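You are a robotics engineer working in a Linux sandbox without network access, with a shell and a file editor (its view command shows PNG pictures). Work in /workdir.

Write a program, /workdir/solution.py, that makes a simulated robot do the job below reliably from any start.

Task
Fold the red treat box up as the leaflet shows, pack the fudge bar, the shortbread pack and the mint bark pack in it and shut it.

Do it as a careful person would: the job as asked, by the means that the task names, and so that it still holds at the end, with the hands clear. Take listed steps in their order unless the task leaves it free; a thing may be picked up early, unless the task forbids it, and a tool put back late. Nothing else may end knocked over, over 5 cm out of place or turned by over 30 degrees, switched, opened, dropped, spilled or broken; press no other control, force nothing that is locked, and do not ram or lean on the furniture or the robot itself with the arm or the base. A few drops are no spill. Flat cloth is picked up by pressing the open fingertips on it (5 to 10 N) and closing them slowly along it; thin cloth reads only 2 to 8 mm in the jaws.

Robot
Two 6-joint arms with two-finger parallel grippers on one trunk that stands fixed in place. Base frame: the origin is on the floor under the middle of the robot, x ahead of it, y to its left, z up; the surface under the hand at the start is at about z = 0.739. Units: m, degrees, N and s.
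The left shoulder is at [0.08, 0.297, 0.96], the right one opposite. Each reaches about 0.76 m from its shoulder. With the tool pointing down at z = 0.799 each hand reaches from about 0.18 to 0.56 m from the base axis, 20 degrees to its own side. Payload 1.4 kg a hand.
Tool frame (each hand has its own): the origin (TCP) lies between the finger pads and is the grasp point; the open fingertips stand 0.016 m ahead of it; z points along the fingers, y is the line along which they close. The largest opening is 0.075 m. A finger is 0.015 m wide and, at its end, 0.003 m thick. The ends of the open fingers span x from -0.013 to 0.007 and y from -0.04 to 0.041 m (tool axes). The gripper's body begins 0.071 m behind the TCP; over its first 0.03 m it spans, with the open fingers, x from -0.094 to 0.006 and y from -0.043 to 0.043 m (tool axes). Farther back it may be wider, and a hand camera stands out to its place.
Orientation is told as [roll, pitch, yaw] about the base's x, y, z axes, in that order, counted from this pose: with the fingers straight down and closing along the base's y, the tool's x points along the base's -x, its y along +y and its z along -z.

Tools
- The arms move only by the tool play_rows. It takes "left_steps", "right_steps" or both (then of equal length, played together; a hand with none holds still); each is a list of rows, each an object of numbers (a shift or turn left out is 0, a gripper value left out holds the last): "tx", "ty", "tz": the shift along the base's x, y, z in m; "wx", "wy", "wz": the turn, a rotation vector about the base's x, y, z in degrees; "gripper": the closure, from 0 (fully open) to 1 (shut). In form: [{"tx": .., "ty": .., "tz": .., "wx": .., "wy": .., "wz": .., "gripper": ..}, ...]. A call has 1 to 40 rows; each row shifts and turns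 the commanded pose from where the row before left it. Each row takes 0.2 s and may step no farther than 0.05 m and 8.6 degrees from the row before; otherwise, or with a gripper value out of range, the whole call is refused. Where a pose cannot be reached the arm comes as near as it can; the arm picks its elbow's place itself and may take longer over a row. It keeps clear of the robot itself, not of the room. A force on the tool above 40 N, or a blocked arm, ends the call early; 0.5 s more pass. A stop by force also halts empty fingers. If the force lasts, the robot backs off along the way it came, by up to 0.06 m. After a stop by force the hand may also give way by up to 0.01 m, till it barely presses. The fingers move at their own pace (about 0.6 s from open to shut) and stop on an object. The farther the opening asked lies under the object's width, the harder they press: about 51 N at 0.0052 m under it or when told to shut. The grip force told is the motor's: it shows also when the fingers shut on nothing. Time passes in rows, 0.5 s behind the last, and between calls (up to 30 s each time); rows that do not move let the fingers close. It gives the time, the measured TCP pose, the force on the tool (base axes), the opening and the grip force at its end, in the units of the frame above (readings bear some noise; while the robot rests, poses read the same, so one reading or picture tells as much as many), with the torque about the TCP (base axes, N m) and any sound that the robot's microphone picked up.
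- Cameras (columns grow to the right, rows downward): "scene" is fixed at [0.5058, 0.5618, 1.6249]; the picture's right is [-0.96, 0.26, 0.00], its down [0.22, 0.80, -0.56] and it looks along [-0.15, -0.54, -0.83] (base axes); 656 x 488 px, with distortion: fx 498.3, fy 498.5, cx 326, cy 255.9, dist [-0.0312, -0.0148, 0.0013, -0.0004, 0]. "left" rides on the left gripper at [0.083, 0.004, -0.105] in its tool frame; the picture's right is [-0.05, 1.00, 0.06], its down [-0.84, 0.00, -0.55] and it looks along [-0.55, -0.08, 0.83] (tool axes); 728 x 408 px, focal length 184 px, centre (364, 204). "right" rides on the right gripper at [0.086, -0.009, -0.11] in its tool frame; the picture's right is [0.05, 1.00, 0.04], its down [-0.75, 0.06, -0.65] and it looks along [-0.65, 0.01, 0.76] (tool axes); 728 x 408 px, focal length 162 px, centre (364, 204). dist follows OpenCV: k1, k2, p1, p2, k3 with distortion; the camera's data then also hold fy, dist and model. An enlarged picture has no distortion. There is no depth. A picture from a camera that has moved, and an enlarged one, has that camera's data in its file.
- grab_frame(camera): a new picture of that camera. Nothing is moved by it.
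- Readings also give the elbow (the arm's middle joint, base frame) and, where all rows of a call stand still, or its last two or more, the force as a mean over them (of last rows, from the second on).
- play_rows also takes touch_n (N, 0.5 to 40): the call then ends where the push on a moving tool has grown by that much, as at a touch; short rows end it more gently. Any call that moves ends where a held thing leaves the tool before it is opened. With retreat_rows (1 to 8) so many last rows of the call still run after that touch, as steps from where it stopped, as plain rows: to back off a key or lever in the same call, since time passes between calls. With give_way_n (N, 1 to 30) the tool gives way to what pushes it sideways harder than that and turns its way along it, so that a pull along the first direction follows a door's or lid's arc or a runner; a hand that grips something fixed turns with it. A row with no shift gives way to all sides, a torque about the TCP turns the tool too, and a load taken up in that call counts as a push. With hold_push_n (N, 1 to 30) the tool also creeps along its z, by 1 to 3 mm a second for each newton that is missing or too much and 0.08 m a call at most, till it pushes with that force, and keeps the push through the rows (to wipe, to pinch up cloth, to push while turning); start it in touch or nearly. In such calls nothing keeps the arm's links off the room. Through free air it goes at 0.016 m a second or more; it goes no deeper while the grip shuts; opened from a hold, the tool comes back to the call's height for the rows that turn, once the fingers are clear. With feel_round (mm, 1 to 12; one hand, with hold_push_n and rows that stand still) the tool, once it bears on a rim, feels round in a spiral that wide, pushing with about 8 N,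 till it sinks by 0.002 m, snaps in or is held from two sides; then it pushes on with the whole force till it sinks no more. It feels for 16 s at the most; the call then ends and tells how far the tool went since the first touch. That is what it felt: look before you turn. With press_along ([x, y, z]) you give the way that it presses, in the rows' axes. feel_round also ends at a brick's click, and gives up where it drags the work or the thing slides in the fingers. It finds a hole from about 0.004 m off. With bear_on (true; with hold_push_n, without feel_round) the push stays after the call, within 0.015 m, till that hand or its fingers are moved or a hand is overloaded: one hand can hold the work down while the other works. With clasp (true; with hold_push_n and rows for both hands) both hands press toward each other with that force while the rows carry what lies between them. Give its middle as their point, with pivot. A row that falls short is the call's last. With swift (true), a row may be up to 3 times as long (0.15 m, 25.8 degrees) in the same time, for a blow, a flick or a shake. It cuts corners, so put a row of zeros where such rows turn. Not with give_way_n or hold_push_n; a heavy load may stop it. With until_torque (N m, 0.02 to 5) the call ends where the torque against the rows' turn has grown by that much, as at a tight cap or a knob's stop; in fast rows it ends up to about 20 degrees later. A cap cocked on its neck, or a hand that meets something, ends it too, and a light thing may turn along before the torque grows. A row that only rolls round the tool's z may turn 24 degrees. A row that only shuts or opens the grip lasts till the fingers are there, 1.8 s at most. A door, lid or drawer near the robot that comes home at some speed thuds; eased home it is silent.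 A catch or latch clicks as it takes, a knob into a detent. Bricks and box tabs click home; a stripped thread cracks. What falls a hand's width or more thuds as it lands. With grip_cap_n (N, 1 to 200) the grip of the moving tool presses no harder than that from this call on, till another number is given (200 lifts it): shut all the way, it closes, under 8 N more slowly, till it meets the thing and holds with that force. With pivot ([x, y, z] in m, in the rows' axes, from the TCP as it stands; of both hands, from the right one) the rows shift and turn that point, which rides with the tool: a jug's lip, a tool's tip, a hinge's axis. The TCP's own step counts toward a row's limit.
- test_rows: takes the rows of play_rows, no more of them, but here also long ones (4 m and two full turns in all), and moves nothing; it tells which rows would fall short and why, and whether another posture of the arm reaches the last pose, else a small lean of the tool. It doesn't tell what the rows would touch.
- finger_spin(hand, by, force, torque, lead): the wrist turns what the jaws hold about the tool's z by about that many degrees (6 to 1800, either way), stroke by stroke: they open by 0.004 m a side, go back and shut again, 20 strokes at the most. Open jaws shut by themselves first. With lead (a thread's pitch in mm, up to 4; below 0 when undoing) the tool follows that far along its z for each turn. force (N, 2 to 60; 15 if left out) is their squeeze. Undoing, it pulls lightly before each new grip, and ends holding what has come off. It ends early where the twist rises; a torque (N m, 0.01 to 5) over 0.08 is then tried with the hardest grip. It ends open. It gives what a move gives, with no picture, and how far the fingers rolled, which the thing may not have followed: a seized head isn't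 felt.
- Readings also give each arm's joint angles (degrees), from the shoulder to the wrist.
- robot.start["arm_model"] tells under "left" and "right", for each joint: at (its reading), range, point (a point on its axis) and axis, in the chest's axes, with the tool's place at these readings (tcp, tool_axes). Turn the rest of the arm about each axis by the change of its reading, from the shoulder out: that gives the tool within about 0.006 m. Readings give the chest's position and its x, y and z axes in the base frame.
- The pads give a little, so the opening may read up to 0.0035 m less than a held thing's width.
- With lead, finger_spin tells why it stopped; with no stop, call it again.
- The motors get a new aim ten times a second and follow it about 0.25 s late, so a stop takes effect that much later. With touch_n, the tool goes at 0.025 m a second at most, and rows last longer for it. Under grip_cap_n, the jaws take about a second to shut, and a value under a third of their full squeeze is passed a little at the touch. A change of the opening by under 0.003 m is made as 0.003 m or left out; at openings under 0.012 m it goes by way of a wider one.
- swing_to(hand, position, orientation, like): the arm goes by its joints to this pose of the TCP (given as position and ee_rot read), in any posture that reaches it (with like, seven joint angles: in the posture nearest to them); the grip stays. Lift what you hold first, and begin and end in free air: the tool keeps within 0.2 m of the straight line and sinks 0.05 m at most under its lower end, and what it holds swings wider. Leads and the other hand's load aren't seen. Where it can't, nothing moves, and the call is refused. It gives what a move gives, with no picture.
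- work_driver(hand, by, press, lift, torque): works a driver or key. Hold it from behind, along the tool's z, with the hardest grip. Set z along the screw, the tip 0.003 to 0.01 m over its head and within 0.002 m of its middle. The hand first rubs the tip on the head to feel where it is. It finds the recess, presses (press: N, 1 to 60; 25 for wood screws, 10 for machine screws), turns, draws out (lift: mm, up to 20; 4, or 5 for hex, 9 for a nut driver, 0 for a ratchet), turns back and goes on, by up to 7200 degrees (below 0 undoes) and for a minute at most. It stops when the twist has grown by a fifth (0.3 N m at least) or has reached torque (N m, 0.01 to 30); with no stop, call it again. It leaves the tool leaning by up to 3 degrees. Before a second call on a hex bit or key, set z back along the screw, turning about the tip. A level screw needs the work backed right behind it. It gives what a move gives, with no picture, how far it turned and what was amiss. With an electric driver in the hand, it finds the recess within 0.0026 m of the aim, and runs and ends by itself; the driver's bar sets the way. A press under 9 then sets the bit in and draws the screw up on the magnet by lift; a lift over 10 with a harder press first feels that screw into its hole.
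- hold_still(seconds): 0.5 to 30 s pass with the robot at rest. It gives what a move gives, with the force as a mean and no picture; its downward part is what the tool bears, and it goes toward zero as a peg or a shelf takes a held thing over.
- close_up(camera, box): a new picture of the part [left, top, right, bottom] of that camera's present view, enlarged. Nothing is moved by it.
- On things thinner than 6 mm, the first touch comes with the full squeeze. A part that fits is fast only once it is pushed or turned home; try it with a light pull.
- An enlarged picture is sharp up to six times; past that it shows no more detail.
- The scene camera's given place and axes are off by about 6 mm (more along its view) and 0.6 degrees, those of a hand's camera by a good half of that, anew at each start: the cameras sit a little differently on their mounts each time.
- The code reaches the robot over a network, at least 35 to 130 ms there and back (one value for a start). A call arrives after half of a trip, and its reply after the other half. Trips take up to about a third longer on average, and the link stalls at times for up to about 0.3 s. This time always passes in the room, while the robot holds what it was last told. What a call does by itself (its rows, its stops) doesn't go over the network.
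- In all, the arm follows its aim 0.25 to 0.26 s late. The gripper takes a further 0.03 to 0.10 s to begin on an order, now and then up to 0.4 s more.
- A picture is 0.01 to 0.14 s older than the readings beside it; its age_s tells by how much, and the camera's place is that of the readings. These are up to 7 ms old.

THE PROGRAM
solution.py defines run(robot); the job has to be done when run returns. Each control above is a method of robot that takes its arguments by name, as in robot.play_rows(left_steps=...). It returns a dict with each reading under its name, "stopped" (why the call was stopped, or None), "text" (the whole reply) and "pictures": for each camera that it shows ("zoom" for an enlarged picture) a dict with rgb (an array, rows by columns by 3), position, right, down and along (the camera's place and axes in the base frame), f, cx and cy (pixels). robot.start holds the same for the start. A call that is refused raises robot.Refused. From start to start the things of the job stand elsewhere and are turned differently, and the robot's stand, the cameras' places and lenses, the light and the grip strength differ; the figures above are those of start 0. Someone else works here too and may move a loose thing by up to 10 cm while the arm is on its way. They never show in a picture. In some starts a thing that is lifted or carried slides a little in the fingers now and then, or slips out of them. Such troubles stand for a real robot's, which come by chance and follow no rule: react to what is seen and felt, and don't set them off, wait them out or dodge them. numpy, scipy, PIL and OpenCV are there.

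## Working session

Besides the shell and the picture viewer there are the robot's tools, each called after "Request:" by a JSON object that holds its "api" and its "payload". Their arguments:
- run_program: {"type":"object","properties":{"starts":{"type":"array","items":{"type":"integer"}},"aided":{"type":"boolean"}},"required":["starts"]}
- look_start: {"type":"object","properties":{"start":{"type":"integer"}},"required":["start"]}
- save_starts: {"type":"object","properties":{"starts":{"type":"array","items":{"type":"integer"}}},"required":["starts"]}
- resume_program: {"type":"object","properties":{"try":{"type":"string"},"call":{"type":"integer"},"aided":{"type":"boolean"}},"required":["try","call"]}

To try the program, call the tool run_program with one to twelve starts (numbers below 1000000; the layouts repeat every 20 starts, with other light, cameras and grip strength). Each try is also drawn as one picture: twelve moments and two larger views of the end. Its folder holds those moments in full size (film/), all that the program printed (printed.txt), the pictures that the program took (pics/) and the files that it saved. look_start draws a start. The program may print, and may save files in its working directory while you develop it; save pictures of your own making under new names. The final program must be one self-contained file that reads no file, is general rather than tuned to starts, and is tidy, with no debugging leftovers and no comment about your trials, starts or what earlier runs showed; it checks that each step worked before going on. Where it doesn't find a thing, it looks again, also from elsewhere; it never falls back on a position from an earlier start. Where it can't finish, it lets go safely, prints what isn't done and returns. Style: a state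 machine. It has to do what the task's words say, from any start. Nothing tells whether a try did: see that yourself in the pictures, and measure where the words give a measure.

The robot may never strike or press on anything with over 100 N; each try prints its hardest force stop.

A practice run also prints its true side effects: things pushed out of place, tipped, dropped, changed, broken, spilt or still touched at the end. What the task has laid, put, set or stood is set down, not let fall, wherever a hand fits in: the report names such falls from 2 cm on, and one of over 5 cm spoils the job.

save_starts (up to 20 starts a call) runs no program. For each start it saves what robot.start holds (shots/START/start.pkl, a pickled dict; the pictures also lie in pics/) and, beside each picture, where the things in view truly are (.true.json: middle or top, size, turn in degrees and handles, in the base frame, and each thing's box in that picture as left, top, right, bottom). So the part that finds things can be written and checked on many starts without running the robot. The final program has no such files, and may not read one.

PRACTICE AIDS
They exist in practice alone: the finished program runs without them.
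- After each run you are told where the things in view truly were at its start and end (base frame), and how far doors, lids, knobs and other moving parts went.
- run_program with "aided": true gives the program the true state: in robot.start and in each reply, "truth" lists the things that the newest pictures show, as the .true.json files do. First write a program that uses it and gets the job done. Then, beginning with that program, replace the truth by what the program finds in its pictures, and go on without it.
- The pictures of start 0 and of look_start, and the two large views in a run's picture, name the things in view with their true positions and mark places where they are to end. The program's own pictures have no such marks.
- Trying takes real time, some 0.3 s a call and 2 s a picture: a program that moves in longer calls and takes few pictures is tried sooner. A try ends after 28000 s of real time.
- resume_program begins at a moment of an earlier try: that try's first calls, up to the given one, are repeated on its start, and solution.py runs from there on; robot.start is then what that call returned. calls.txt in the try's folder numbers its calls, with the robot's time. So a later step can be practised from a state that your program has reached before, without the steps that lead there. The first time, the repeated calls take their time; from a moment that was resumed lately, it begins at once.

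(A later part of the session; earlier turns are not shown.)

```bash
cd /workdir && cat src/c_arm.py src/d_rig.py
```

```text
HANDS = ('left', 'right')
TIP = 0.016
FULL_OPENING = 0.075


# The arm as capsules, in mm: link, two ends, radius.
LIMBS = np.array([(3, 7, 0, 12, -50, 0, -59, 8), (3, 3, 56, -83, 3, -56, -83, 6), (3, -92, 64, -76, -92, -64, -76, 8),
                  (3, -45, 0, -120, -45, 0, -168, 31), (3, -8, 0, -118, 98, 0, -122, 10),
                  (2, 27, 0, 14, 73, 0, -4, 32), (2, 72, 0, 22, -3, 0, 62, 31), (2, 9, 1, 62, 9, -1, 62, 48),
                  (1, 30, 0, 61, 250, 0, 55, 33), (0, 0, 0, 0, 0, 0, 264, 36)])
TRUNK_FRONT = 0.172


def segment_distance(a0, a1, b0, b1):
    u, v, w = a1 - a0, b1 - b0, a0 - b0
    uu, uv, vv, uw, vw = ((x * y).sum(-1) for x, y in ((u, u), (u, v), (v, v), (u, w), (v, w)))
    s = np.clip((uv * vw - vv * uw) / (uu * vv - uv * uv + 1e-14), 0, 1)
    t = np.clip((uv * s + vw) / vv, 0, 1)
    s = np.clip((uv * t - uw) / uu, 0, 1)
    return np.linalg.norm(w + s[..., None] * u - t[..., None] * v, axis=-1)


def limb_ends(chain, q):
    """Both ends of every capsule, shaped (..., capsule, 2, 3)."""
    frames = np.stack(chain.links(q), axis=-3)[..., LIMBS[:, 0], :, :]
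    ends = LIMBS[:, 1:7].reshape(-1, 2, 3) * MM
    return ends @ np.swapaxes(frames[..., :3, :3], -1, -2) + frames[..., None, :3, 3]


def arms_clearance(one, other):
    a, b = one[..., :, None, :, :], other[..., None, :, :, :]
    distance = segment_distance(a[..., 0, :], a[..., 1, :], b[..., 0, :], b[..., 1, :])
    return (distance - (LIMBS[:, 7, None] + LIMBS[:, 7]) * MM).min(axis=(-1, -2))


def trunk_clearance(ends):
    hand = ends[..., :8, :, :]
    front = TRUNK_FRONT - np.clip(hand[..., 2] - 0.9, 0, 0.02)
    return (hand[..., 0] - LIMBS[:8, 7, None] * MM - front + np.maximum(np.abs(hand[..., 1]) - 0.42, 0) * 3).min(axis=(-1, -2))


class Arm:
    """One arm: its readings, its commanded pose and the errors that lie between them and the truth.

    Poses that the rest of the program deals in are true poses of the fingertip frame, which is the
    tool frame moved to the end of the fingers."""
    # Base shift and tilt, joint offsets, sag per N m, camera shift and tilt, posture-bound rest.
    ERROR_MEAN = np.r_[np.zeros(12), np.radians([0, 0.03, 0.06, 0.6, 0.6, 0.6]), np.zeros(12)]
    ERROR_SPREAD = np.r_[[0.006] * 3, np.radians([0.8, 1.0, 0.3]), np.radians([1, 1.2, 1.2, 1.5, 2, 1.5]),
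                         np.radians([0.001, 0.05, 0.08, 0.2, 0.4, 0.4]), [0.004, 0.003, 0.008],
                         np.radians([0.4] * 3), [0.0009] * 3, np.radians([0.2] * 3)]
    FRICTION_LAG = np.radians([0.35, 0.55, 0.27, 0.58, 0.62, 0.6])
    LAG_PER_NM = np.radians([0, 0.055, 0.12, 0.28, 0.2, 0])
    STIFFNESS = np.array([78.0, 76.0, 74.0, 9.0, 9.0, 9.0])
    WEIGHTS = 9.81 * np.array([0, 1.47, 0.98, 0.47, 0.40, 0.6])
    MASS_SHARES = np.diag([1, 0.5, 0.5, 0.3, 0, 0]) + np.diag([0, 0.5, 0.5, 0.7, 1], 1)

    def __init__(self, name, start):
        self.name = name
        self.chain = Chain(start['arm_model'][name], start['chest position'])
        self.errors = self.ERROR_MEAN.copy()
        self.push = np.zeros(6)
        self.lead = np.zeros(6)
        self.read(start)
        self.commanded = self.reading.copy()
        self.aim = self.q.copy()
        self.jaws = self.opening
        self.mount = inverse(self.reading) @ View(start['pictures'][name]).told

    def read(self, reply):
        turned = Rotation.from_euler('xyz', reply[self.name + '_ee_rot'], degrees=True).as_matrix()
        self.reading = pose(turned @ TOOL_DOWN, reply[self.name + '_position'])
        self.q = self.chain.solve(self.reading)[0]
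        self.force = np.array(reply[self.name + '_contact_force'])
        self.opening = reply[self.name + '_opening']

    def gravity_torque(self, q):
        tool, points, axes = self.chain.axes(q)
        centres = self.MASS_SHARES @ points
        centres[..., 5, :] = apply(tool, [-0.04, 0, -0.075])
        outward = np.triu(np.ones((6, 6))) * self.WEIGHTS
        lever = outward @ centres - points * outward.sum(axis=1)[:, None]
        return lever[..., 0] * axes[..., 1] - lever[..., 1] * axes[..., 0]

    def push_torque(self, q, push):
        """Joint torques for a push: a force and where it acts in the fingertip frame."""
        tool, points, axes = self.chain.axes(q)
        contact = apply(tool, [0, 0, TIP]) + (tool[..., :3, :3] @ push[..., 3:, None])[..., 0]
        return (np.cross(axes, contact[..., None, :] - points) * push[..., None, :3]).sum(axis=-1)

    def strain(self, q, push):
        """How far the joints must be sent beyond q for a push."""
        return self.push_torque(q, push) / self.STIFFNESS

    def loaded(self):
        """The joint readings less what the links give under the present push."""
        return self.q - self.push_torque(self.q, self.push) * self.ERROR_MEAN[12:18]

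    def lag(self, q):
        return self.FRICTION_LAG + self.LAG_PER_NM * np.abs(self.gravity_torque(q))

    def wrist_pose(self, q, errors=None):
        e = self.errors if errors is None else errors
        bent = self.chain.forward(q + e[6:12] + e[12:18] * self.gravity_torque(q))
        shoulder = self.chain.root - 0.041 * UP
        tilt = rotvec_matrix(e[3:6])
        return pose(tilt, shoulder - tilt @ shoulder + e[:3]) @ bent @ pose(rotvec_matrix(e[27:30]), e[24:27])

    def camera_pose(self, errors=None):
        e = self.errors if errors is None else errors
        shifted = pose(rotvec_matrix(e[21:24]) @ self.mount[:3, :3], self.mount[:3, 3] + e[18:21])
        return self.wrist_pose(self.loaded(), e) @ shifted

    def tip_pose(self, q=None):
        return self.wrist_pose(self.loaded() if q is None else q) @ pose(None, [0, 0, TIP])

    def joints_for(self, target):
        """Joint readings at which the fingertips are truly at the target, and their room."""
        q, room = self.chain.solve(target @ pose(None, [0, 0, -TIP]))
        for _ in range(3):
            q, room = self.chain.solve(target @ inverse(self.tip_pose(q)) @ self.chain.forward(q))
        return q, room


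LOG = []  # DEV


class Trouble(Exception):
    """A step did not go as planned."""


class Stop(NamedTuple):
    """A point of a hand's path in the base frame; push is a force and where on the hand it acts."""
    pose: np.ndarray
    opening: float
    push: np.ndarray = np.zeros(6)
    speed: float = 0.08


class Rig:
    """Moves both arms along fingertip paths, making up for their errors and their friction."""
    ROW_S = 0.2
    JAW_RATE = 0.06

    def __init__(self, robot):
        self.robot = robot
        self.arms = {hand: Arm(hand, robot.start) for hand in HANDS}
        self.reply = robot.start
        self.heard = ''

    def move(self, paths, rest=0, **options):
        """paths: for each hand the stops to pass; the hands reach their n-th stops together."""
        last = {hand: Stop(arm.tip_pose(arm.aim), arm.jaws, arm.push) for hand, arm in self.arms.items()}
        tracks = {hand: [] for hand in paths}
        for stops in zip(*paths.values()):
            seconds = 0.0
            for hand, stop in zip(paths, stops):
                way = gap(last[hand].pose, stop.pose)
                seconds = max(seconds, np.linalg.norm(way[:3]) / stop.speed, np.linalg.norm(way[3:]) * 0.12 / stop.speed,
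                              abs(stop.opening - last[hand].opening) / self.JAW_RATE,
                              np.linalg.norm(stop.push - last[hand].push) / 30)
            count = max(1, math.ceil(seconds / self.ROW_S - 0.05))
            for hand, stop in zip(paths, stops):
                A, last[hand] = last[hand], stop
                for s in np.arange(1, count + 1) / count:
                    q, room = self.arms[hand].joints_for(blend(A.pose, stop.pose, s))
                    if room < -0.06:
                        raise Trouble(f'the {hand} hand cannot reach {np.round(stop.pose[:3, 3], 3).tolist()}')
                    tracks[hand].append((q, A.opening + s * (stop.opening - A.opening), A.push + s * (stop.push - A.push)))
        self.play(tracks, rest, **options)

    def swing(self, hand, route, opening):
        """Through joint space by way of the given joint angles."""
        arm = self.arms[hand]
        track = []
        for a, b in zip([arm.aim] + list(route), route):
            pace = np.abs(b - a) / np.radians([30, 25, 25, 40, 45, 60])
            track += list(np.linspace(a, b, math.ceil(pace.max() / self.ROW_S) + 2)[1:])
        self.play({hand: [(q, opening, np.zeros(6)) for q in track]})
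        self.anchor(hand)

    def anchor(self, hand):
        """Rows are relative, so an absolute order now and then keeps the commanded pose known."""
        arm = self.arms[hand]
        attitude = Rotation.from_matrix(arm.commanded[:3, :3] @ TOOL_DOWN).as_euler('xyz', degrees=True)
        with suppress(self.robot.Refused):
            arm.read(self.robot.swing_to(hand=hand, position=arm.commanded[:3, 3].tolist(), orientation=attitude.tolist()))

    def play(self, tracks, rest=0, leads=None, **options):
        """tracks: for each hand and row the joint angles, the opening and the push."""
        rows = [{} for _ in next(iter(tracks.values()))]
        for hand, track in tracks.items():
            arm = self.arms[hand]
            for row, (q, opening, push) in zip(rows, track):
                strain, lag = arm.strain(q, push), arm.lag(q)
                urge = 12 * (q - arm.aim) + (strain - arm.strain(q, arm.push)) * [1, 1, 1, 0, 0, 0]
                arm.lead = np.clip(arm.lead + urge, -lag, lag) if leads is None else leads[hand]
                sent = np.clip(q + arm.lead + strain, arm.chain.low + 0.005, arm.chain.high - 0.005)
                arm.aim, arm.jaws, arm.push = q, opening, push
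                row[hand] = arm.chain.forward(sent), opening
                LOG.append((hand, 'row', q, sent, push))  # DEV
        self.send(rows + rows[-1:] * rest, **options)
        for hand in tracks: LOG.append((hand, 'end', self.arms[hand].q, rest, leads is not None, np.r_[self.reply[hand + '_contact_force'], self.reply[hand + '_moment']], self.reply['text']))  # DEV

    def send(self, rows, carrying=False, **options):
        """rows: for each row and hand the pose to command and the opening."""
        while rows:
            steps, reached = {hand: [] for hand in rows[0]}, []
            before = {hand: self.arms[hand].commanded for hand in steps}
            for row in rows:
                ways = {hand: gap(before[hand], row[hand][0]) * np.repeat([1, 180 / math.pi], 3) for hand in row}
                parts = math.ceil(max(max(np.linalg.norm(w[:3]) / 0.049, np.linalg.norm(w[3:]) / 8.5, 1) for w in ways.values()))
                if len(reached) + parts > 40:
                    break
                reached += [len(set(reached))] * parts
                for hand, (before[hand], opening) in row.items():
                    step = dict(zip(('tx', 'ty', 'tz', 'wx', 'wy', 'wz'), (ways[hand] / parts).tolist()))
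                    steps[hand] += [dict(step, gripper=float(np.clip(1 - opening / FULL_OPENING, 0, 1)))] * parts
            self.reply = self.robot.play_rows(**{hand + '_steps': steps[hand] for hand in steps}, **options)
            text = self.reply['text']
            extra = [l for l in text.split('\n') if not l.startswith(('left_', 'right_', 'time', 'chest', 'stops so')) and 'joints allow' not in l]  # DEV
            if extra: P('NOTE', [e[:150] for e in extra])  # DEV
            cut = self.reply['stopped'] or 'out of reach' in text
            for hand, arm in self.arms.items():
                arm.read(self.reply)
                if hand in steps:
                    arm.commanded = arm.reading if cut else before[hand]
            if not cut:
                rows = rows[reached[-1] + 1:]
            elif 'left the tool' in text and not carrying:
                for hand in steps:
                    self.anchor(hand)
                row = re.search(r'stopped in row (\d+)', text)
                rows = rows[reached[min(int(row[1]), len(reached)) - 1 if row else -1]:]
            else:
                for hand in steps:
                    self.arms[hand].aim, self.arms[hand].push = self.arms[hand].q, np.zeros(6)
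                raise Trouble('a hand fell short of its path')

    def settle(self, hand, within=0.0015, tries=4):
        """Nudges the joints against their friction till the fingertips are where they were sent."""
        arm = self.arms[hand]
        for _ in range(tries):
            if np.linalg.norm(gap(arm.tip_pose(), arm.tip_pose(arm.aim))[:3]) < within:
                break
            error = arm.aim - arm.loaded()
            sign = np.sign(error) * (np.abs(error) > np.radians([0.07, 0.07, 0.07, 0.12, 0.15, 0.4]))
            lead = sign * np.maximum(sign * (arm.lead + error), 0.85 * arm.lag(arm.q))
            self.play({hand: [(arm.aim, arm.jaws, arm.push)]}, rest=1, leads={hand: lead})
```

```bash
cd /workdir && cat src/e_plan.py dev/x1.py
```

```text
def build_hand():
    """The hand as spheres in the fingertip frame (mm): centre, radius and which jaw moves it."""
    spheres = []
    for height, count in ((1, 2), (10, 2), (20, 3), (32, 4), (45, 4), (58, 4), (74, 5)):
        radius = np.interp(height, [0, 27, 66], [1.2, 3, 11.5])
        heel = np.interp(height, [0, 50, 72], [-5, -50, -92])
        for x in np.linspace(7 - radius, heel + radius, count):
            spheres += [(x, jaw * radius, -height, radius, jaw) for jaw in (-1, 1)]
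    spheres += [(x, y, -102, 17, 0) for x in (-8, -44, -80) for y in (-42, -14, 14, 42)]
    spheres += [(-44, 0, -145, 32, 0), (20, 0, -135, 10, 0), (55, 0, -135, 10, 0), (92, 0, -132, 18, 0)]
    return np.array(spheres)


HAND_SPHERES = build_hand()


class Block(NamedTuple):
    """A cuboid that the arms keep clear of."""
    pose: np.ndarray
    half: np.ndarray


def panel_blocks(box, angles, leave_out=()):
    blocks = []
    for name, T in panel_poses(angles).items():
        if name not in leave_out:
            low, high = np.min(PANELS[name][3], axis=0), np.max(PANELS[name][3], axis=0)
            blocks.append(Block(box @ T @ pose(None, np.r_[low + high, 0] * MM / 2), np.r_[high - low, 3] * MM / 2))
    return blocks


def arm_spheres(arm, q, opening, bare=0.0):
    """Centres and radii of spheres that cover hand, wrist and forearm, but for `bare` mm of the fingers."""
    hand = HAND_SPHERES[-HAND_SPHERES[:, 2] >= bare]
    local = hand[:, :3] * MM + np.outer(hand[:, 4], [0, opening / 2, 0])
    tip = arm.tip_pose(q)
    ends = limb_ends(arm.chain, q)
    limbs = np.concatenate([ends[..., 5:7, 0, :], ends[..., 3:9, 1, :][..., [0, 2, 4], :],
                            np.linspace(ends[..., 8, 0, :], ends[..., 8, 1, :], 5, axis=-2)], axis=-2)
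    true_from_read = tip @ pose(None, [0, 0, -TIP]) @ inverse(arm.chain.forward(q))
    return (np.concatenate([apply(tip, local), apply(true_from_read, limbs)], axis=-2),
            np.r_[hand[:, 3] * MM, np.full(limbs.shape[-2], 0.038)])


def block_clearance(centres, radii, blocks):
    least = np.full(centres.shape[:-2], 1.0)
    for block in blocks:
        beyond = np.abs((centres - block.pose[:3, 3]) @ block.pose[:3, :3]) - block.half
        distance = np.sqrt((np.maximum(beyond, 0) ** 2).sum(axis=-1))
        least = np.minimum(least, (distance - radii).min(axis=-1))
    return least


def attitudes(tilts, yaw_step=15, headings=12):
    """Attitudes of the hand: leaning by the given angles to all sides, and turned about its own axis."""
    result = []
    for tilt in tilts:
        for heading in np.arange(headings if tilt else 1) * 2 * math.pi / headings:
            lean = turn([math.cos(heading), math.sin(heading), 0], tilt)
            result += list(lean @ spin(2, np.radians(np.arange(0, 360, yaw_step))) @ TOOL_DOWN)
    return np.array(result)


def overhang(R, direction):
    """By how many degrees the leading edge of the shut fingers leans toward a level direction."""
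    edges = R @ np.array([(x, y, -27) for x in (-24, 0) for y in (-3.7, 3.7)]).T
    return np.degrees(np.arctan2(np.asarray(direction) @ edges, UP @ edges)).max(axis=-1)


class Key(NamedTuple):
    """A moment of a stroke, in the box frame and in mm.

    at: where the fingertip is; that is the middle between the two, unless `other` gives the direction
    from the working finger to the other one. turned: the hand's turn from its chosen attitude.
    angles: the creases that differ at this moment from what they are before the stroke."""
    at: tuple
    opening: float = 0.0
    force: tuple = (0, 0, 0)
    turned: np.ndarray = np.eye(3)
    other: tuple = (0, 0, 0)
    angles: dict = {}
    speed: float = 0.06
    squeeze: float = 0.0
    contact: tuple = (0, 0, 0)

    def stop(self, box, attitude):
        R = self.turned @ attitude
        contact = (self.contact - np.sign(R[..., 1] @ self.other)[..., None] * [0, self.opening / 2, 0]) * MM
        place = np.asarray(self.at) * MM - (R @ contact[..., None])[..., 0]
        force = np.broadcast_to(box[:3, :3] @ self.force, contact.shape)
        return Stop(box @ pose(R, place), max(self.opening - self.squeeze, 0) * MM,
                    np.concatenate([force, contact], -1), self.speed)


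class Role(NamedTuple):
    """One way for a hand to do its part: its keys, the attitudes to choose from and what each costs."""
    keys: list
    attitudes: np.ndarray
    cost: np.ndarray = 0.0
    touches: tuple = ()
    depth: float = 50.0


class Part(NamedTuple):
    """A role as given to a hand."""
    hand: str
    attitude: np.ndarray
    role: Role
    merit: float
    limbs: np.ndarray


def shortfall(margin, enough):
    """Cost of a margin: none where it is enough, and growing steeply as it goes to zero."""
    return np.where(margin > 0, 10 * np.maximum(1 - margin / enough, 0) ** 2, np.inf)


class Planner:
    """Chooses hands and attitudes for strokes, and finds free ways between them."""

    def __init__(self, arms, world):
        self.arms, self.world = arms, world
        self.random = np.random.default_rng(0)
        self.why = []  # DEV

    def parts(self, hand, role, states=({},), keep=40):
        """The best attitudes for a role; states are further crease angles to keep clear of at its last key."""
        arm, world = self.arms[hand], self.world
        R, cost = role.attitudes, np.broadcast_to(role.cost, len(role.attitudes))
        margins, limbs = np.ones((len(R), 4)), np.zeros((len(R), 0, 2, len(LIMBS), 2, 3))
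        for key in role.keys:
            stop = key.stop(world.box, R)
            q, room = arm.joints_for(stop.pose)
            both = np.stack([q, q + arm.strain(q, stop.push)], axis=1)
            room = np.minimum(room, np.minimum(both - arm.chain.low, arm.chain.high - both).min(axis=(1, 2)))
            ends = limb_ends(arm.chain, both)
            margins[:, :2] = np.minimum(margins[:, :2], np.c_[room - 0.035, trunk_clearance(ends).min(axis=1) - 0.004])
            fit = (margins > 0).all(axis=1)
            if not fit.any(): self.why.append((hand, I(key.at), (margins > 0).sum(0), (margins[np.argmax((margins * [0.15, 1, 1, 1]).min(1))] * [57, 1e3, 1e3, 1e3]).round()))  # DEV
            R, cost, q, margins = R[fit], cost[fit], q[fit], margins[fit]
            limbs = np.concatenate([limbs, ends[:, None]], axis=1)[fit]
            if not fit.any():
                return []
            spheres = arm_spheres(arm, q, key.opening * MM, 15)
            upper = arm_spheres(arm, q, key.opening * MM, role.depth)
            for angles in states if key is role.keys[-1] else [{}]:
                angles = {**world.angles, **key.angles, **angles}
                card = np.minimum(block_clearance(*spheres, panel_blocks(world.box, angles, role.touches) + [world.table]),
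                                  block_clearance(*upper, panel_blocks(world.box, angles, set(PANELS) - set(role.touches))))
                margins[:, 2] = np.minimum(margins[:, 2], card - 0.002)
            things = block_clearance(*arm_spheres(arm, q, key.opening * MM), world.obstacles())
            margins[:, 3] = np.minimum(margins[:, 3], things - 0.003)
        cost = cost + shortfall(margins, np.array([0.15, 0.02, 0.010, 0.02])).sum(axis=1)
        order = [i for i in np.argsort(cost) if np.isfinite(cost[i])]
        if not order: self.why.append((hand, I(key.at), (margins > 0).sum(0), (margins[np.argmax((margins * [0.15, 1, 1, 1]).min(1))] * [57, 1e3, 1e3, 1e3]).round()))  # DEV
        order = order[:keep // 2] + order[keep // 2:4 * keep:7]
        return [Part(hand, R[i], role, -cost[i], limbs[i]) for i in order]

    def solo(self, roles, hands=HANDS):
        parts = [part for hand in hands for role in roles for part in self.parts(hand, role, keep=2)]
        if not parts:
            raise Trouble('no hand can do this from where it stands')
        return max(parts, key=lambda part: part.merit)

    def duet(self, works, helps, together=False):
        """A part for each hand. The helper waits at its last key, unless both pass their keys together."""
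        best, pair = -np.inf, None
        states = [{} if together else key.angles for key in works[0].keys]
        states = [s for i, s in enumerate(states) if s not in states[:i]]
        for worker, helper in (HANDS, HANDS[::-1]):
            working = [part for role in works for part in self.parts(worker, role)]
            helping = [part for role in helps if working for part in self.parts(helper, role, states)]
            self.why.append((worker, len(working), len(helping)))  # DEV
            if not helping:
                continue
            merits = np.array([part.merit for part in helping])
            others = np.array([part.limbs if together else part.limbs[-1:] for part in helping])
            for work in sorted(working, key=lambda part: -part.merit):
                hopeful = np.flatnonzero(work.merit + merits > best)
                if not len(hopeful):
                    break
                apart = np.ones(len(hopeful))
                for n in reversed(range(len(work.limbs))):
                    apart = np.minimum(apart, arms_clearance(others[hopeful, n * together], work.limbs[n]).min(axis=1))
                    hopeful, apart = hopeful[apart > 0.012], apart[apart > 0.012]
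                merit = work.merit + merits[hopeful] - shortfall(apart - 0.012, 0.03)
                if len(merit) and merit.max() > best:
                    best, pair = merit.max(), (work, helping[hopeful[merit.argmax()]])
        if pair is None:
            raise Trouble('the hands cannot both reach their places')
        return pair

    def clearance(self, hand, q, opening, load=0.0):
        """How far joint angles keep an arm, and a ball of radius `load` at its fingertips, from all else."""
        arm, other = self.arms[hand], self.arms[HANDS[hand == 'left']]
        ends = limb_ends(arm.chain, q)
        centres, radii = arm_spheres(arm, q, opening)
        radii = np.r_[max(radii[0], load), radii[1:]]
        blocks = panel_blocks(self.world.box, self.world.angles) + [self.world.table] + self.world.obstacles()
        margins = [block_clearance(centres, radii, blocks), trunk_clearance(ends) + 0.008]
        for held in (other.aim, other.chain.solve(other.commanded)[0]):
            margins.append(arms_clearance(ends, limb_ends(other.chain, held)) - 0.004)
        return np.min(margins, axis=0)

    def route(self, hand, goal, opening, load=0.0):
        """Joint angles to pass on a free way to the goal."""
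        arm = self.arms[hand]
        ends = np.array([arm.aim, goal])
        wanted = min(0.02, self.clearance(hand, ends, opening, load).min() - 0.003)
        routes = ends[None]
        for spread in (0.15, 0.3, 0.5, 0.7, 0.7, 0.7):
            routes = routes[np.argsort(np.abs(np.diff(routes, axis=1)).sum(axis=(1, 2)))]
            for samples in (3, 24):
                ways = np.linspace(routes[:, :-1], routes[:, 1:], samples, axis=2)
                routes = routes[self.clearance(hand, ways, opening, load).min(axis=(1, 2)) >= wanted][:12]
            if len(routes):
                return routes[0, 1:]
            shares = np.sort(self.random.uniform(0, 1, (150, 2, 1)), axis=1)
            noise = self.random.normal(0, spread, (150, 1, 6)) + self.random.normal(0, spread / 2, (150, 2, 6))
            vias = ends[0] + shares * (goal - ends[0]) + noise - spread * np.array([0, 0.5, 0.5, 0, 0, 0])
            vias = np.clip(vias, arm.chain.low + [0.1, 0.1, 0.6, 0.1, 0.35, 0.1], arm.chain.high - [0.1, 0.1, 0.1, 0.1, 0.35, 0.1])
            routes = np.concatenate([np.tile(ends[:1], (150, 1, 1)), vias, np.tile(ends[1:], (150, 1, 1))], axis=1)
        raise Trouble(f'the {hand} hand has no free way')

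import pickle, json, collections, time
np.set_printoptions(precision=1, suppress=True, linewidth=200)
OUT=open('out.txt','w')
def P(*a): print(' '.join(' '.join(str(x).split()) for x in a),file=OUT,flush=True)
def I(v): return '('+' '.join('%d'%round(k) for k in v)+')'
TN={'front wall':'front','wall top':'top','inner wall':'inner','back wall':'back','lid':'lid','lid flap':'flap'}
for a_,s_ in (('right','+'),('left','-')):
    TN.update({a_+' side':'side'+s_,a_+' front ear':'front ear'+s_,a_+' back ear':'back ear'+s_,a_+' lid wing':'wing'+s_})
def tool(z,x=None,y=None):
    z=unit(z)
    if x is None: x=np.cross(y,z)
    x=unit(np.asarray(x,float)-z*(z@x)); return np.c_[x,np.cross(z,x),z]
def mm(*a): return np.array(a,float)*MM
class X:
    def __init__(s,robot):
        st=robot.start; s.robot=robot; s.angles=collections.defaultdict(float); s.box=None; s.tilt=0; s.packs={}; s.shown={}; s.keep={}
        if 'RES' in globals():
            robot.start=START0; s.rig=Rig(robot); robot.start=st
            s.rig.reply=r=robot.hold_still(seconds=0.5); D=pickle.loads(RES); s.angles.update(D['angles']); s.box=D['box']; s.keep=D['keep']; s.packs=D['packs']
            for h,a in s.rig.arms.items(): a.read(r); a.commanded,a.aim,a.jaws,a.push=D[h]; a.push=np.r_[a.push[:3],0,a.push[3],0] if len(a.push)==4 else a.push
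        else: s.rig=Rig(robot)
        for h in HANDS: s.rig.arms[h].errors=np.array(CAL[h][0])
        s.sc=View(START0['pictures']['scene']); s.take(st); s.n=0; s.arms=s.rig.arms
        s.table=Block(pose(None,[0.5,0,0.7385-0.1]),np.array([1,1,0.1])); s.planner=Planner(s.arms,s)
    def obstacles(s): return [Block(pose(turn(UP,2),[0.72,0.13,0.87]),mm(70,190,140))]+[Block(T,mm(51,21,10)) for T in s.packs.values() if np.abs((inverse(s.box)@T)[:2,3]).max()>0.085]
    def take(s,r):
        T={t['name']:t for t in r.get('truth',[])}; s.seen=[]
        for n,t in T.items():
            if n[14:] in TN: s.angles[TN[n[14:]]]=t['now']; s.seen.append(TN[n[14:]])
            if n in('fudge bar','shortbread pack','mint bark pack'): s.packs[n]=pose(turn(UP,t['yaw']),t['centre'])
        if 'red treat box' in T:
            t=T['red treat box']; s.box=pose(turn(UP,t['yaw']),t['centre']); s.tilt=t['tilt']
            K={'front wall':(0,-91.6),'back wall':(0,91.6),'left side':(-86.5,0),'right side':(86.5,0)}
            if abs(s.angles['back'])<2 and s.angles['flap']<50: K['lid']=(0,140.7)
            if abs(s.angles['back'])<2 and s.angles['flap']<50: K.update({'lid flap':(0,313.8),'left lid wing':(-82.1,227.6),'right lid wing':(82.1,227.6)})
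            K={k:v for k,v in K.items() if 'red treat box '+k in T}
            if len(K)>=2:
                A=np.array([(0,0)]+list(K.values()))*MM; Bq=np.array([t['centre'][:2]]+[T['red treat box '+k]['pivot'][:2] for k in K])
                a0=A-A.mean(0);b0=Bq-Bq.mean(0); R=turn(UP,np.degrees(np.arctan2((a0[:,0]*b0[:,1]-a0[:,1]*b0[:,0]).sum(),(a0*b0).sum())))
                s.box=pose(R,np.r_[Bq.mean(0)-R[:2,:2]@A.mean(0),0.74])
            s.box[2,3]=0.74
    def say(s,tag,hands=(),full=False):
        s.take(s.rig.reply); B=s.box
        o=[f"{tag}"]
        for h in hands:
            a=s.rig.arms[h]; o+=[h[0].upper()+I(apply(inverse(B),a.tip_pose()[:3,3])*1000),'e'+I(B[:3,:3].T@gap(a.tip_pose(a.aim),a.tip_pose())[:3]*1000),'F'+I(B[:3,:3].T@a.force)]+['o%.1f/%.0fN'%(a.opening*1000,s.rig.reply[h+'_gripper_force'])]*int(0.001<a.opening<0.073)
        o+=['box'+I(np.r_[B[:2,3]*1000,np.degrees(np.arctan2(B[1,0],B[0,0]))])]+[f'tilt{s.tilt}']*(s.tilt!=0)
        for k,v in s.angles.items():
            if abs(v-s.shown.get(k,0))>1.4 or (full and abs(v)>1): o.append(f"{k}={v:.0f}"+('' if k in s.seen else '?')); s.shown[k]=v
        P(*o)
    def travel(s,h,T,opening):
        q,room=s.arms[h].joints_for(T)
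        if room<0: raise Trouble('no IK %s'%np.degrees(q))
        s.rig.swing(h,s.planner.route(h,q,opening),opening)
    def park(s,h): s.travel(h,pose(turn([0,1,0],-20)@TOOL_DOWN,[0.27,0.50,0.93] if h=='left' else [0.39,-0.45,0.95]),s.arms[h].jaws)
    def reach(s,part,key=None):
        st=(key or part.role.keys[0]).stop(s.box,part.attitude); s.travel(part.hand,st.pose,st.opening)
    def do(s,part,*keys,tag=None,settle=0,box=None,**kw):
        s.rig.move({part.hand:[k.stop(s.box if box is None else box,part.attitude) for k in keys]},**kw)
        if settle: s.rig.settle(part.hand,tries=settle)
        if DRY: s.angles.update(keys[-1].angles)
        if tag is not None: s.say(tag,[part.hand])
    def duet(s,w,h=None,hands=HANDS,quiet=False,together=False):
        t=time.time(); s.planner.why=[]
        try: r=s.planner.duet(w,h,together) if h else [s.planner.solo(w,hands)]
        except Trouble:
            for y in s.planner.why[-10:]: P('plan why',*y)
            raise
        if quiet: return r
        P('plan %.1fs'%(time.time()-t),*[f'{p.hand} at{I(p.role.keys[-1].at)} z{I(p.attitude[:,2]*100)} x{I(p.attitude[:,0]*100)} {p.merit:.1f};' for p in r]); return r
    def snap(s,name,cam='scene',p=(0,0,20),size=0.3):
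        if cam=='scene':
            Pw=apply(s.box,mm(*p)); c=s.sc.project(Pw); h=size*s.sc.focal[0]/np.linalg.norm(Pw-s.sc.pose[:3,3])/2
            r=s.robot.close_up(camera='scene',box=[float(x) for x in (max(0,c[0]-h*1.34),max(0,c[1]-h),min(656,c[0]+h*1.34),min(488,c[1]+h))]); pic=r['pictures']['zoom']
        else: r=s.robot.grab_frame(camera=cam); pic=r['pictures'][cam]
        s.take(r); s.n+=1
        cv2.imwrite(f's{s.n:02d}_{name}.png',pic['rgb'][...,::-1])
        pickle.dump((cam,pic,s.box,dict(s.angles),s.seen,{h:(a.q,a.opening) for h,a in s.rig.arms.items()}),open(f's{s.n:02d}_{name}.pkl','wb'))
    def mark(s,name):
        pickle.dump({'t':s.rig.reply['time'],'angles':dict(s.angles),'box':s.box,'keep':s.keep,'packs':s.packs,**{h:(a.commanded,a.aim,a.jaws,a.push) for h,a in s.rig.arms.items()}},open(f'mark_{name}.pkl','wb'))
DRY=False
def run(robot):
    x=X(robot)
    try: main(x)
    except Trouble as e:
        P('TROUBLE',e)
        if DRY: raise
        x.say('at',HANDS,True); x.snap('trouble')
    pickle.dump(LOG,open('log.pkl','wb'))
```

```bash
cd /workdir && cat dev/p1.py dev/p2.py dev/p3.py; cat dev/e10.py dev/e13.py dev/e17.py dev/e19.py
```

```text
def crease(u,v,out): return pose(turn(UP,out),[u,v,0])
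def cs(a): return math.cos(math.radians(a)),math.sin(math.radians(a))
HOLD=attitudes((0,15,30,42))
def holds(points,force=22):
    return [Role([Key((u,v,75)),Key((u,v,10)),Key((u,v,2),force=(0,0,-force),speed=0.02)],HOLD,c+3*(1+HOLD[:,2,2])) for u,v,c in points]
def hold(x,part):
    k=part.role.keys; x.reach(part); x.do(part,k[1],k[2]._replace(force=(0,0,-3)),k[2],tag='hold')
def unhold(x,part):
    k=part.role.keys; x.do(part,k[2]._replace(force=(0,0,0)),k[1],k[0])
MARGIN=2.5; PIN=3
def fold_round(x,name,C,L,a0,top,T=36,dmax=99):
    Rc=C[:3,:3]; out=Rc[:,0]; d=d0=min(69-L*cs(a0)[0]-1.5*cs(a0)[1],L+1,dmax); flat=a0<7; t0=-3 if flat else -1
    Pr,Pin=(22,5) if flat else (22,PIN); slip=np.zeros(3); B=x.box.copy()
    def key(z,f=(0,0),tilt=t0,th=a0,speed=0.04,w=75,sq=0):
        return Key(apply(C,[-d0,0,z])+slip,w,Rc@[f[0],0,f[1]],turn(-Rc[:,1],tilt),out,{name:th},speed,sq)
    def ends(d):
        t=min(top,86+T) if d*cs(T)[1]<17 else min(top,T+math.degrees(math.acos(-min(1,(d*cs(T)[0]-2)/L))))
        return t,(d*cs(t)[1]+3)/cs(t-T)[1] if t>90+T else d*cs(T)[0]+L*cs(t-T)[0]+1.5
    def strut(t,sq=0):
        h=L*cs(a0-t0)[1]-d*cs(t0)[1]; ph=min(math.degrees(math.asin(min(1,(h+d*cs(t)[1])/L))),max(70,a0))
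        return key(1.5,(-Pin,-Pr),t,t+ph,0.02,min(75,d*cs(t)[0]+L*cs(ph)[0]+1.5*cs(ph)[1]),sq)
    top1,w_end=ends(d)
    down=[key(62,tilt=5),key(8,speed=0.08),key(-1,speed=0.02),key(1.5,(0,-Pr)),key(1.5,(-Pin,-Pr))]
    R=np.array([tool([0,0,-1],y=sg*out)@turn([0,1,0],-l) for sg in (1,-1) for l in (0,10,20,30)])
    work,=x.duet([Role([down[0],down[-1],strut(T),key(1.5,(-4,-Pr),T,top1,w=w_end)],R,np.tile([0,0.5,1.5,4],2),(name,'inner','top'))],quiet=a0>2)
    arm=x.arms[work.hand]; log=[]
    def inner(B=B):
        M=inverse(B)@arm.tip_pose(); return (M[:3,3]-M[:3,1]*np.sign(M[:3,1]@out)*arm.opening/2)/MM*[1,1,0]
    def tilt(): M=inverse(B)@arm.tip_pose(); return math.degrees(math.asin(M[2,1]*np.sign(M[:3,1]@out)))
    def note():
        x.take(x.rig.reply); log.append('%.0f/%.0f:%.0f t%.0f d%.0f b%.0f'%(arm.opening/MM,x.rig.reply[work.hand+'_gripper_force'],x.angles[name]+x.angles['top']*(name=='inner'),tilt(),(C[:3,3]-inner(x.box))@out,(inverse(B)@x.box)[:3,3]@out/MM))
    x.reach(work); x.do(work,down[1],settle=2); p0=inner()
    try:
        log.append('%.0f'%((C[:3,3]-inner())@out)); x.do(work,*down[2:4],box=B); p0=inner(); log[-1]+=',%.0f'%((C[:3,3]-p0)@out)
        x.do(work,strut(t0,12)._replace(force=down[3].force),grip_cap_n=12 if flat else 4,rest=4 if flat else 7,box=B)
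        if flat:
            x.do(work,strut(t0,12),box=B); note()
            ks=[strut(t,12) for t in np.linspace(t0,T,10)]; dt=(T-t0)/9; secs=np.array([dt/12+j.opening-k.opening for j,k in zip(ks,ks[1:])]); secs=np.maximum(1,np.floor(secs/secs.sum()*43))*0.2
            x.do(work,*[k._replace(speed=math.radians(dt)*0.12/s_) for k,s_ in zip(ks[1:],secs)],box=B); note()
        else:
            note()
            if not DRY: d=(C[:3,3]-inner())@out if a0>35 else d+arm.opening/MM+1.5-strut(t0).opening
            arm.jaws=arm.opening; p2=inner()
            x.do(work,*[strut(t,MARGIN) for t in np.linspace(t0,T,7)[1:]],box=B,grip_cap_n=200); note()
            last=1; d1=d; p1=inner(); top1,w_end=ends(d)
            while (w_end+2)*MM<arm.opening<last-0.002 and arm.opening/MM<(d-(inner()-p2)@out)*cs(T)[0]+L*cs(50)[0]:
                slip=inner()-p1; last=arm.opening; top1,w_end=ends(d1-slip@out)
                w=max(last/MM-12,w_end); x.do(work,key(1.5,(-Pin-1,-Pr),T,top1,w=w,sq=1),rest=3,box=B,grip_cap_n=18); note()
    except Trouble as e: log.append('STOP')
    slip=inner()-p0; t=min(T,tilt())
    w=arm.opening/MM; x.do(work,key(1.5,(0,-14),t,w=w),key(1.5,(0,-14),8,speed=0.04),key(1.5,tilt=8),key(62,tilt=8,speed=0.08),grip_cap_n=200,box=B)
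    x.say(f'd{d0:.0f}>{d:.0f} w{w_end:.0f} '+' | '.join(log))
    if DRY: x.angles[name]=min(0.64*(top-18),a0*2+18)
    return work.hand
def fold(x,name,C,L,goal=90,enough=None,**k):
    for i in range(5):
        a=x.angles[name]+x.angles['top']*(name=='inner')
        if a>(enough or goal-5): break
        h=fold_round(x,name,C,L,a,min(goal/0.64+24,172),**k)
    x.park(h)
PUSH=attitudes((0,12,24,36))
def drag(x,goal,name='side-',v=60):
    D=inverse(x.box)@pose(turn(UP,goal[2]),[goal[0],goal[1],x.box[2,3]]); B=x.box.copy()
    F=panel_poses(x.angles)[name]; sg=1 if name[-1]=='+' else -1
    def key(s,r,w,lift=0,speed=0.06):
        T=blend(np.eye(4),D,s); return Key(apply(T@F,mm(sg*(86.5+r),v,0))/MM+UP*lift,w,turned=T[:3,:3],speed=speed)
    k=[key(0,75,30),key(0,28,30),key(0,28,0),key(0,28,0,3),key(0.5,28,0,3),key(1,28,0,3),key(1,28,0),key(1,28,30),key(1,75,30)]
    R=np.array([F[:3,:3]@tool([-sg,0,0],y=[0,0,s_])@turn([0,1,0],l) for s_ in (1,-1) for l in (0,15,-15,30,-30)])
    work,=x.duet([Role([k[0],k[1],k[5],k[-1]],R,np.tile([0,1,1,3,3],2),tuple(PANELS))])
    x.reach(work); x.do(work,k[1],settle=1); x.do(work,k[2],grip_cap_n=200,rest=2,tag='grip'); x.do(work,*k[3:7],box=B,tag='dragged'); x.do(work,*k[7:],box=B,tag='free')
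    if DRY: x.box=B@D; x.robot.start['truth'].clear()
    x.park(work.hand)

def grips(x,vs=(-60,0,60),sides='+-',lean=0):
    roles=[]
    for sd in sides:
        name='side'+sd; sg=int(sd+'1'); w=min(75,22+2*49*abs(cs(x.angles[name]+lean)[0]))
        R=np.array([tool([0,0,-1],y=[s_,0,0])@turn([0,1,0],l) for s_ in (1,-1) for l in (0,15,-15,30,-30,-45)])
        for v in vs:
            def key(r,w,f=0,l=lean): T=turn([0,sg,0],l); return Key([sg*86.5,v,0]+T[:,2]*r,w,(0,0,-f),T,angles={} if w else {name:90-l})
            roles.append(Role([key(75,w),key(24,w),key(24,0),key(24,0,12,0),key(24,0,12)],R,np.tile([0,0.5,0.5,2,2,4],2),(name,'front ear'+sd,'back ear'+sd),90))
    return roles
def take(x,part):
    k=part.role.keys; x.reach(part); x.do(part,k[1],settle=2); B=x.box.copy(); x.do(part,k[2],grip_cap_n=200,rest=3); x.do(part,k[-1],box=B,tag='grip'); x.keep['hold']=(part.hand,k[0].stop(B,part.attitude).pose,k[0].opening*MM)
def let_go(x):
    h,T,w=x.keep['hold']; a=x.arms[h]; T=a.tip_pose(a.aim); x.rig.move({h:[Stop(T,0),Stop(T,0.03),Stop(pose(None,UP*0.05)@T,0.03)]},grip_cap_n=200); x.park(h)
def ear(x,name,top=155,F=1.5):
    su=int(name[-1]+'1'); sv=-1 if name[0]=='f' else 1; a0=x.angles[name]
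    def key(a,up=0,now=None,speed=0.05,f=0):
        M=panel_poses({**x.angles,name:a})[name]; return Key(apply(M,mm(su*113,sv*128,-6))/MM+UP*up,force=M[:3,2]*f,angles={name:a if now is None else now},speed=speed)
    arc=[key(a,f=F*a/top) for a in np.linspace(a0,top,7)]; k=[key(a0-35,45,a0),key(a0-35,0,a0)]+arc+[key(115),key(85),key(68,0,90),key(68,45,90)]
    n=panel_poses({**x.angles,name:top})[name][:3,2]; o=overhang(PUSH,unit(n*[1,1,0])); ok=o<12
    work,hd=x.duet([Role(k[:2]+arc[3::3]+k[-1:],PUSH[ok],(4*(1+PUSH[:,2,2]))[ok],(name,))],grips(x,(-sv*70,-sv*40),name[-1],3))
    take(x,hd); x.reach(work); B=x.box.copy(); x.do(work,*k[1:9],rest=1,tag='top'); x.do(work,*k[9:],box=B); x.angles[name]=78; x.park(work.hand); let_go(x); x.say('rest')
def wall_point(th,b,r,w=0): return apply(panel_poses({'front':th,'top':b/2,'inner':b/2})['inner'],mm(0,-147.5-r,w))/MM
def front(x):
    b0=x.angles['top']+x.angles['inner']; plans={}
    for sg in (1,-1):
        U=np.array([sg*50,0,0]); LEAN=22
        def key(p,t=-28,w=0,f=(0,0),th=0,b=0,speed=0.03,sq=0,l=0): return Key(p+U,w,(0,*f),turn([-1,0,0],t)@turn([0,-sg,0],l),(0,-1,0),{'front':th,'top':b/2,'inner':b/2},speed,sq)
        def at(v,z,**k): return key(np.array([0,v,z],float),**k)
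        def face(th,b,r,**k): return key(wall_point(th,b,r,-4),th=th,b=b,**k)
        def span(b,r,v,t,f,l): p=wall_point(90,b,r,-3); return key(p,t,min(75,(p[1]-v)/cs(t)[0]),f,90,b,l=l)
        def palm(f,w=10,sq=0,z=52): return Key((sg*-69,-88.2,z),w,(0,0,-f),turn([0,-sg,0],LEAN),angles={'front':90,'top':90,'inner':90},speed=0.03,squeeze=sq,contact=(-94,0,-83))
        e=wall_point(0,b0,47,-1.5); down=[at(e[1]-25,e[2]+25,b=b0,t=-36),at(e[1]-10,0,b=b0,t=-36)]
        rise=[at(e[1]+8,0,t=-36,f=(2,0),b=b0),face(8,b0+12,32,t=-36,f=(2,1)),face(20,b0+24,30,t=-36,f=(2,1.5)),face(40,b0+20,28,t=-34,f=(1.5,0.7)),face(60,b0+18,28,t=-30,f=(1.5,0.3)),face(78,b0+18,28,f=(1.5,0))]
        b1=b0+20; over=[face(90,b1+5,28,f=(1,0),l=6),span(b1+12,28,-120,-28,(1,-1),12)]
        roll=[span(65,28,-114,-28,(1,-3),18),span(90,29,-108,-26,(0.5,-4),LEAN),span(110,31,-102,-22,(0,-4),LEAN),span(130,32,-96,-14,(0,-3),LEAN),span(145,38,-94,-6,(-1,-4),LEAN),at(-69,10,t=0,w=25,f=(-1,-4),th=90,b=160,l=LEAN)]
        pinch=[palm(2,sq=10)]; press=[palm(25,sq=10),palm(25,12)]; free=[palm(0,12),palm(0,24),palm(0,24,z=115)._replace(speed=0.06)]
        role=Role([down[0],down[1],rise[-1],roll[1],roll[-1],press[0],free[-1]],np.array([tool([0,0,-1],x=[sg,0,0])]),0,('front','top','inner','front ear+','front ear-','side+','side-'),110)
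        plans[id(role)]=role,down,rise,over,roll,pinch,press,free
    work,hd=x.duet([p[0] for p in plans.values()],grips(x,(75,45),min('+-',key=lambda s:x.angles['side'+s]),4))
    _,down,rise,over,roll,pinch,press,free=plans[id(work.role)]
    take(x,hd); x.reach(work); B=x.box.copy(); x.do(work,down[1],settle=2,tag='down')
    x.do(work,*rise[:3],box=B,tag='rise'); x.do(work,*rise[3:],box=B,tag='rise')
    x.do(hd,hd.role.keys[3],box=B,tag='upright')
    x.do(work,*over,box=B,tag='over')
    for k in roll: x.do(work,k,box=B,tag='roll')
    for i in range(3):
        x.do(work,*pinch,box=B,rest=3); x.snap('pinch',hd.hand); x.say('pinch',[work.hand])
        x.do(work,*press,box=B,rest=3,tag='press')
        if 'click' in x.rig.reply['text']: break
    x.do(work,*free,box=B); x.angles.update(front=90,top=90,inner=90); x.park(work.hand); let_go(x); x.say('rest',full=True)

def lift(x):
    roles=[]
    for sg in (1,-1):
        name='wing'+'+-'[sg<0]; W=min(75,22+2*41*abs(cs(x.angles[name])[0]))
        def key(al,w=0,back=0,f=0):
            an={'back':al,'lid':0,name:90}; M=panel_poses(an); T=turn([1,0,0],0)
            return Key(apply(M[name],mm(sg*(82.2+29),270,0))/MM+T[:,2]*back,w,M['lid'][:3,2]*f,T,angles=an,contact=(0,0,-7))
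        k=[key(0,W,50),key(0,W),key(0)]+[key(a,f=1.5) for a in np.linspace(13,62,5)]+[key(40),key(18),key(18,W),key(18,W,50)]
        roles.append(Role(k,np.array([tool([0,0,-1],x=[0,1,0])]),0,(name,'flap','lid'),80))
    work,hd=x.duet(roles,FLOOR); k=work.role.keys
    hold(x,hd); x.reach(work); B=x.box.copy(); x.do(work,k[1],settle=2); x.do(work,k[2],grip_cap_n=14,rest=4,tag='grip')
    x.do(work,*k[3:8],box=B,tag='up'); x.do(work,*k[8:10],box=B)
    x.do(work,*k[10:],box=B,grip_cap_n=200,tag='off')
    x.angles['back']=16; x.park(work.hand); unhold(x,hd); x.park(hd.hand)
FLOOR=holds([(u,-52,abs(u)/40) for u in (-40,0,40)],18)
def lid_key(b,l,over=20,f=0,off=0,up=0,speed=0.05):
    al=b+l; M=panel_poses({'back':b,'lid':l})['lid']; T=turn([1,0,0],np.interp(al,[20,70,110,160],[-42,-34,-20,-15]))
    if al<80: p=apply(M,mm(0,315,-2))/MM+T@[0,4+off,-over]
    else: p=apply(M,mm(0,314-over,-4-off))/MM
    return Key(p+UP*up,0,M[:3,2]*f,T,angles={'back':b,'lid':l},speed=speed)
LIDR=np.array([tool([0,0,-1],x=[s_,0,0])@turn([0,1,0],l) for s_ in (1,-1) for l in (0,15,-15)]); LIDC=np.tile([0,1,1],2); LIDT=('lid','flap','wing+','wing-')
def lid_path(b0,l0,top):
    k=[lid_key(b0,l0,off=35,up=10),lid_key(b0,l0,off=14)]
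    for al in np.linspace(b0+l0+5,90+top,8): l=max(l0,al-90); k.append(lid_key(al-l,l,f=0.7))
    return k
def stand(x):
    k=lid_path(x.angles['back'],x.angles['lid'],28); k[-1]=k[-1]._replace(force=k[-1].force*2)
    back=[lid_key(80,15),lid_key(55,12),lid_key(35,10),lid_key(22,5,off=10),lid_key(22,5,off=35,up=10)]
    work,hd=x.duet([Role(k+back,LIDR,LIDC,LIDT,60)],holds([(u,v,abs(u)/40) for u in (-40,0,40) for v in (-52,)],18))
    hold(x,hd); x.reach(work); B=x.box.copy()
    x.do(work,*k[1:],box=B,tag='stand')
    x.say('top')
    x.do(work,*back,box=B,tag='back'); x.angles.update(back=35,lid=10); x.park(work.hand); unhold(x,hd); x.park(hd.hand); x.say('rest')
def pack(x,name,slot):
    T=inverse(x.box)@x.packs.pop(name); p=T[:3,3]/MM; roles=[]; ls=np.array([0,-10,10,20,30,40])
    R=np.array([tool([0,0,-1],x=s_*T[:3,0])@turn([0,1,0],-l) for s_ in (1,-1) for l in ls])
    for yaw in (0,180):
        D=turn(UP,yaw)@T[:3,:3].T
        k=[Key((*p[:2],70),70),Key((*p[:2],3),66),Key((*p[:2],3),41,squeeze=41),Key((*p[:2],85),41,squeeze=41)]+[Key((0,slot,z),w,turned=D,squeeze=sq,speed=sp) for z,w,sq,sp in ((85,41,41,.06),(16,41,41,.06),(5,41,41,.02),(5,47,0,.02),(85,47,0,.06))]
        roles.append(Role(k,R,np.tile(np.abs(ls)/10,2)))
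    work,=x.duet(roles); k=work.role.keys; B=x.box.copy()
    x.reach(work); x.do(work,k[1],settle=1); x.do(work,k[2],grip_cap_n=5,rest=8,tag='grip'); x.do(work,k[3],carrying=True,rest=2,tag='lift')
    st=k[4].stop(B,work.attitude); q,_=x.arms[work.hand].joints_for(st.pose); x.rig.swing(work.hand,x.planner.route(work.hand,q,0.041,0.0),0)
    x.do(work,k[5],settle=2,carrying=True,box=B,tag='above'); x.do(work,k[6],box=B,rest=1,tag='down'); x.arms[work.hand].jaws=0.047; x.do(work,k[7],grip_cap_n=200,box=B,rest=2); x.do(work,k[8],box=B); x.park(work.hand); x.say('packed')
    if name in x.packs: T=inverse(x.box)@x.packs[name]; P(name,I(T[:3,3]/MM),I([np.degrees(np.arctan2(T[1,0],T[0,0]))]))


def shut(x):
    f0=x.angles['flap']; b0,l0=x.angles['back'],x.angles['lid']; OV=88; N=0.065*(100-f0)
    def horn(v,z=55,f=0,lean=12,speed=0.03): return Key((0,v,z),0,(0,f,0),turn([1,0,0],lean),angles={'back':88,'lid':72},speed=speed)
    def lid(l,f,fwd=0,**k): j=lid_key(90,l,OV,f=f,speed=0.02,**k); return j._replace(force=j.force+[0,-fwd,0])
    up=[lid_key(b0,l0,off=35,up=10),lid_key(b0,l0,off=14)]+[lid_key(b,l,o,f=0.7) for b,l,o in ((b0+8,l0,22),(65,l0+3,26),(85,l0+8,30),(90,28,30),(90,42,27),(90,56,24),(90,64,50),(90,71,OV))]
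    stop=[horn(-135,60,lean=45),horn(-98,34,lean=45)]
    sweep=[horn(-135,58,lean=20,speed=0.06),horn(-125,lean=4,speed=0.06),horn(-100,f=N*0.5,lean=4),horn(-79,f=N)]
    R=np.array([tool([0,0,-1],x=[s_,0,0])@turn([0,1,0],l) for s_ in (1,-1) for l in (0,-15)])
    work,tk=x.duet([Role(up+[lid(71,1)]*4+[lid(90,8)],LIDR,LIDC,LIDT,60)],[Role(stop[:1]+stop[1:]*(len(up)-1)+sweep+sweep[-1:],R,np.tile([0,1],2),('flap','lid'),80)],together=True)
    x.reach(tk); x.do(tk,stop[1],settle=1)
    x.reach(work); B=x.box.copy(); x.do(work,*up[1:],box=B,settle=2,tag='lid'); B=x.box.copy(); x.do(tk,stop[0],*sweep[:2],settle=2)
    def go(a,b):
        x.rig.move({work.hand:[a.stop(B,work.attitude)],tk.hand:[b.stop(B,tk.attitude)]},rest=2); x.say('go',HANDS)
    go(lid(71,1,0.5),sweep[2]); go(lid(71,1.5,1.2),sweep[3]); x.rig.settle(tk.hand,tries=3); x.say('settled',HANDS); x.snap('tuck',tk.hand)
    for l,f in ((75,2.5),(80,3.5),(86,4.5)): x.do(work,lid(l,f,1.2),box=B,rest=2); x.say('down',HANDS)
    go(lid(89,5),horn(-95,60)); x.do(tk,horn(-110,100),box=B)
    x.angles.update(back=90,lid=90,flap=90); x.park(tk.hand); x.snap('down',size=0.3)
    x.do(work,lid(90,14,3,off=-2.5),rest=2,tag='press'); x.do(work,lid(90,0),lid(90,0,up=50)); x.park(work.hand)
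    x.say('free'); x.rig.reply=x.robot.hold_still(seconds=30); x.snap('shut',size=0.3); x.say('end',full=True)

def main(x):
    for h in HANDS: x.park(h)
    fold(x,'side-',crease(-86.5,0,180),49,goal=94,enough=88)
    x.mark('far')
    drag(x,(0.405,0.0,-180))
    fold(x,'side+',crease(86.5,-30,0),49,goal=94,enough=88,T=34)
    x.snap('end'); x.mark('sides')

def main(x):
    front(x); x.snap('front',p=(0,-80,30),size=0.25); x.mark('front')
    ear(x,'back ear-'); ear(x,'back ear+'); x.mark('back')
    fold(x,'wing+',crease(82.2,240,0),40.6,goal=100,enough=88)
    fold(x,'wing-',crease(-82.2,240,180),40.6,goal=100,enough=88)
    fold(x,'flap',crease(0,313.8,90),40.2,goal=104,enough=94)
    x.snap('lid',p=(0,120,30),size=0.45); x.mark('lid'); x.say('end',full=True)

def main(x):
    lift(x); stand(x); x.mark('stand')
    for n,v in (('mint bark pack',54),('shortbread pack',3)): pack(x,n,v)
    x.mark('packed'); shut(x); x.mark('shut')

def main(x):
    shut(x); x.mark('shut')
```

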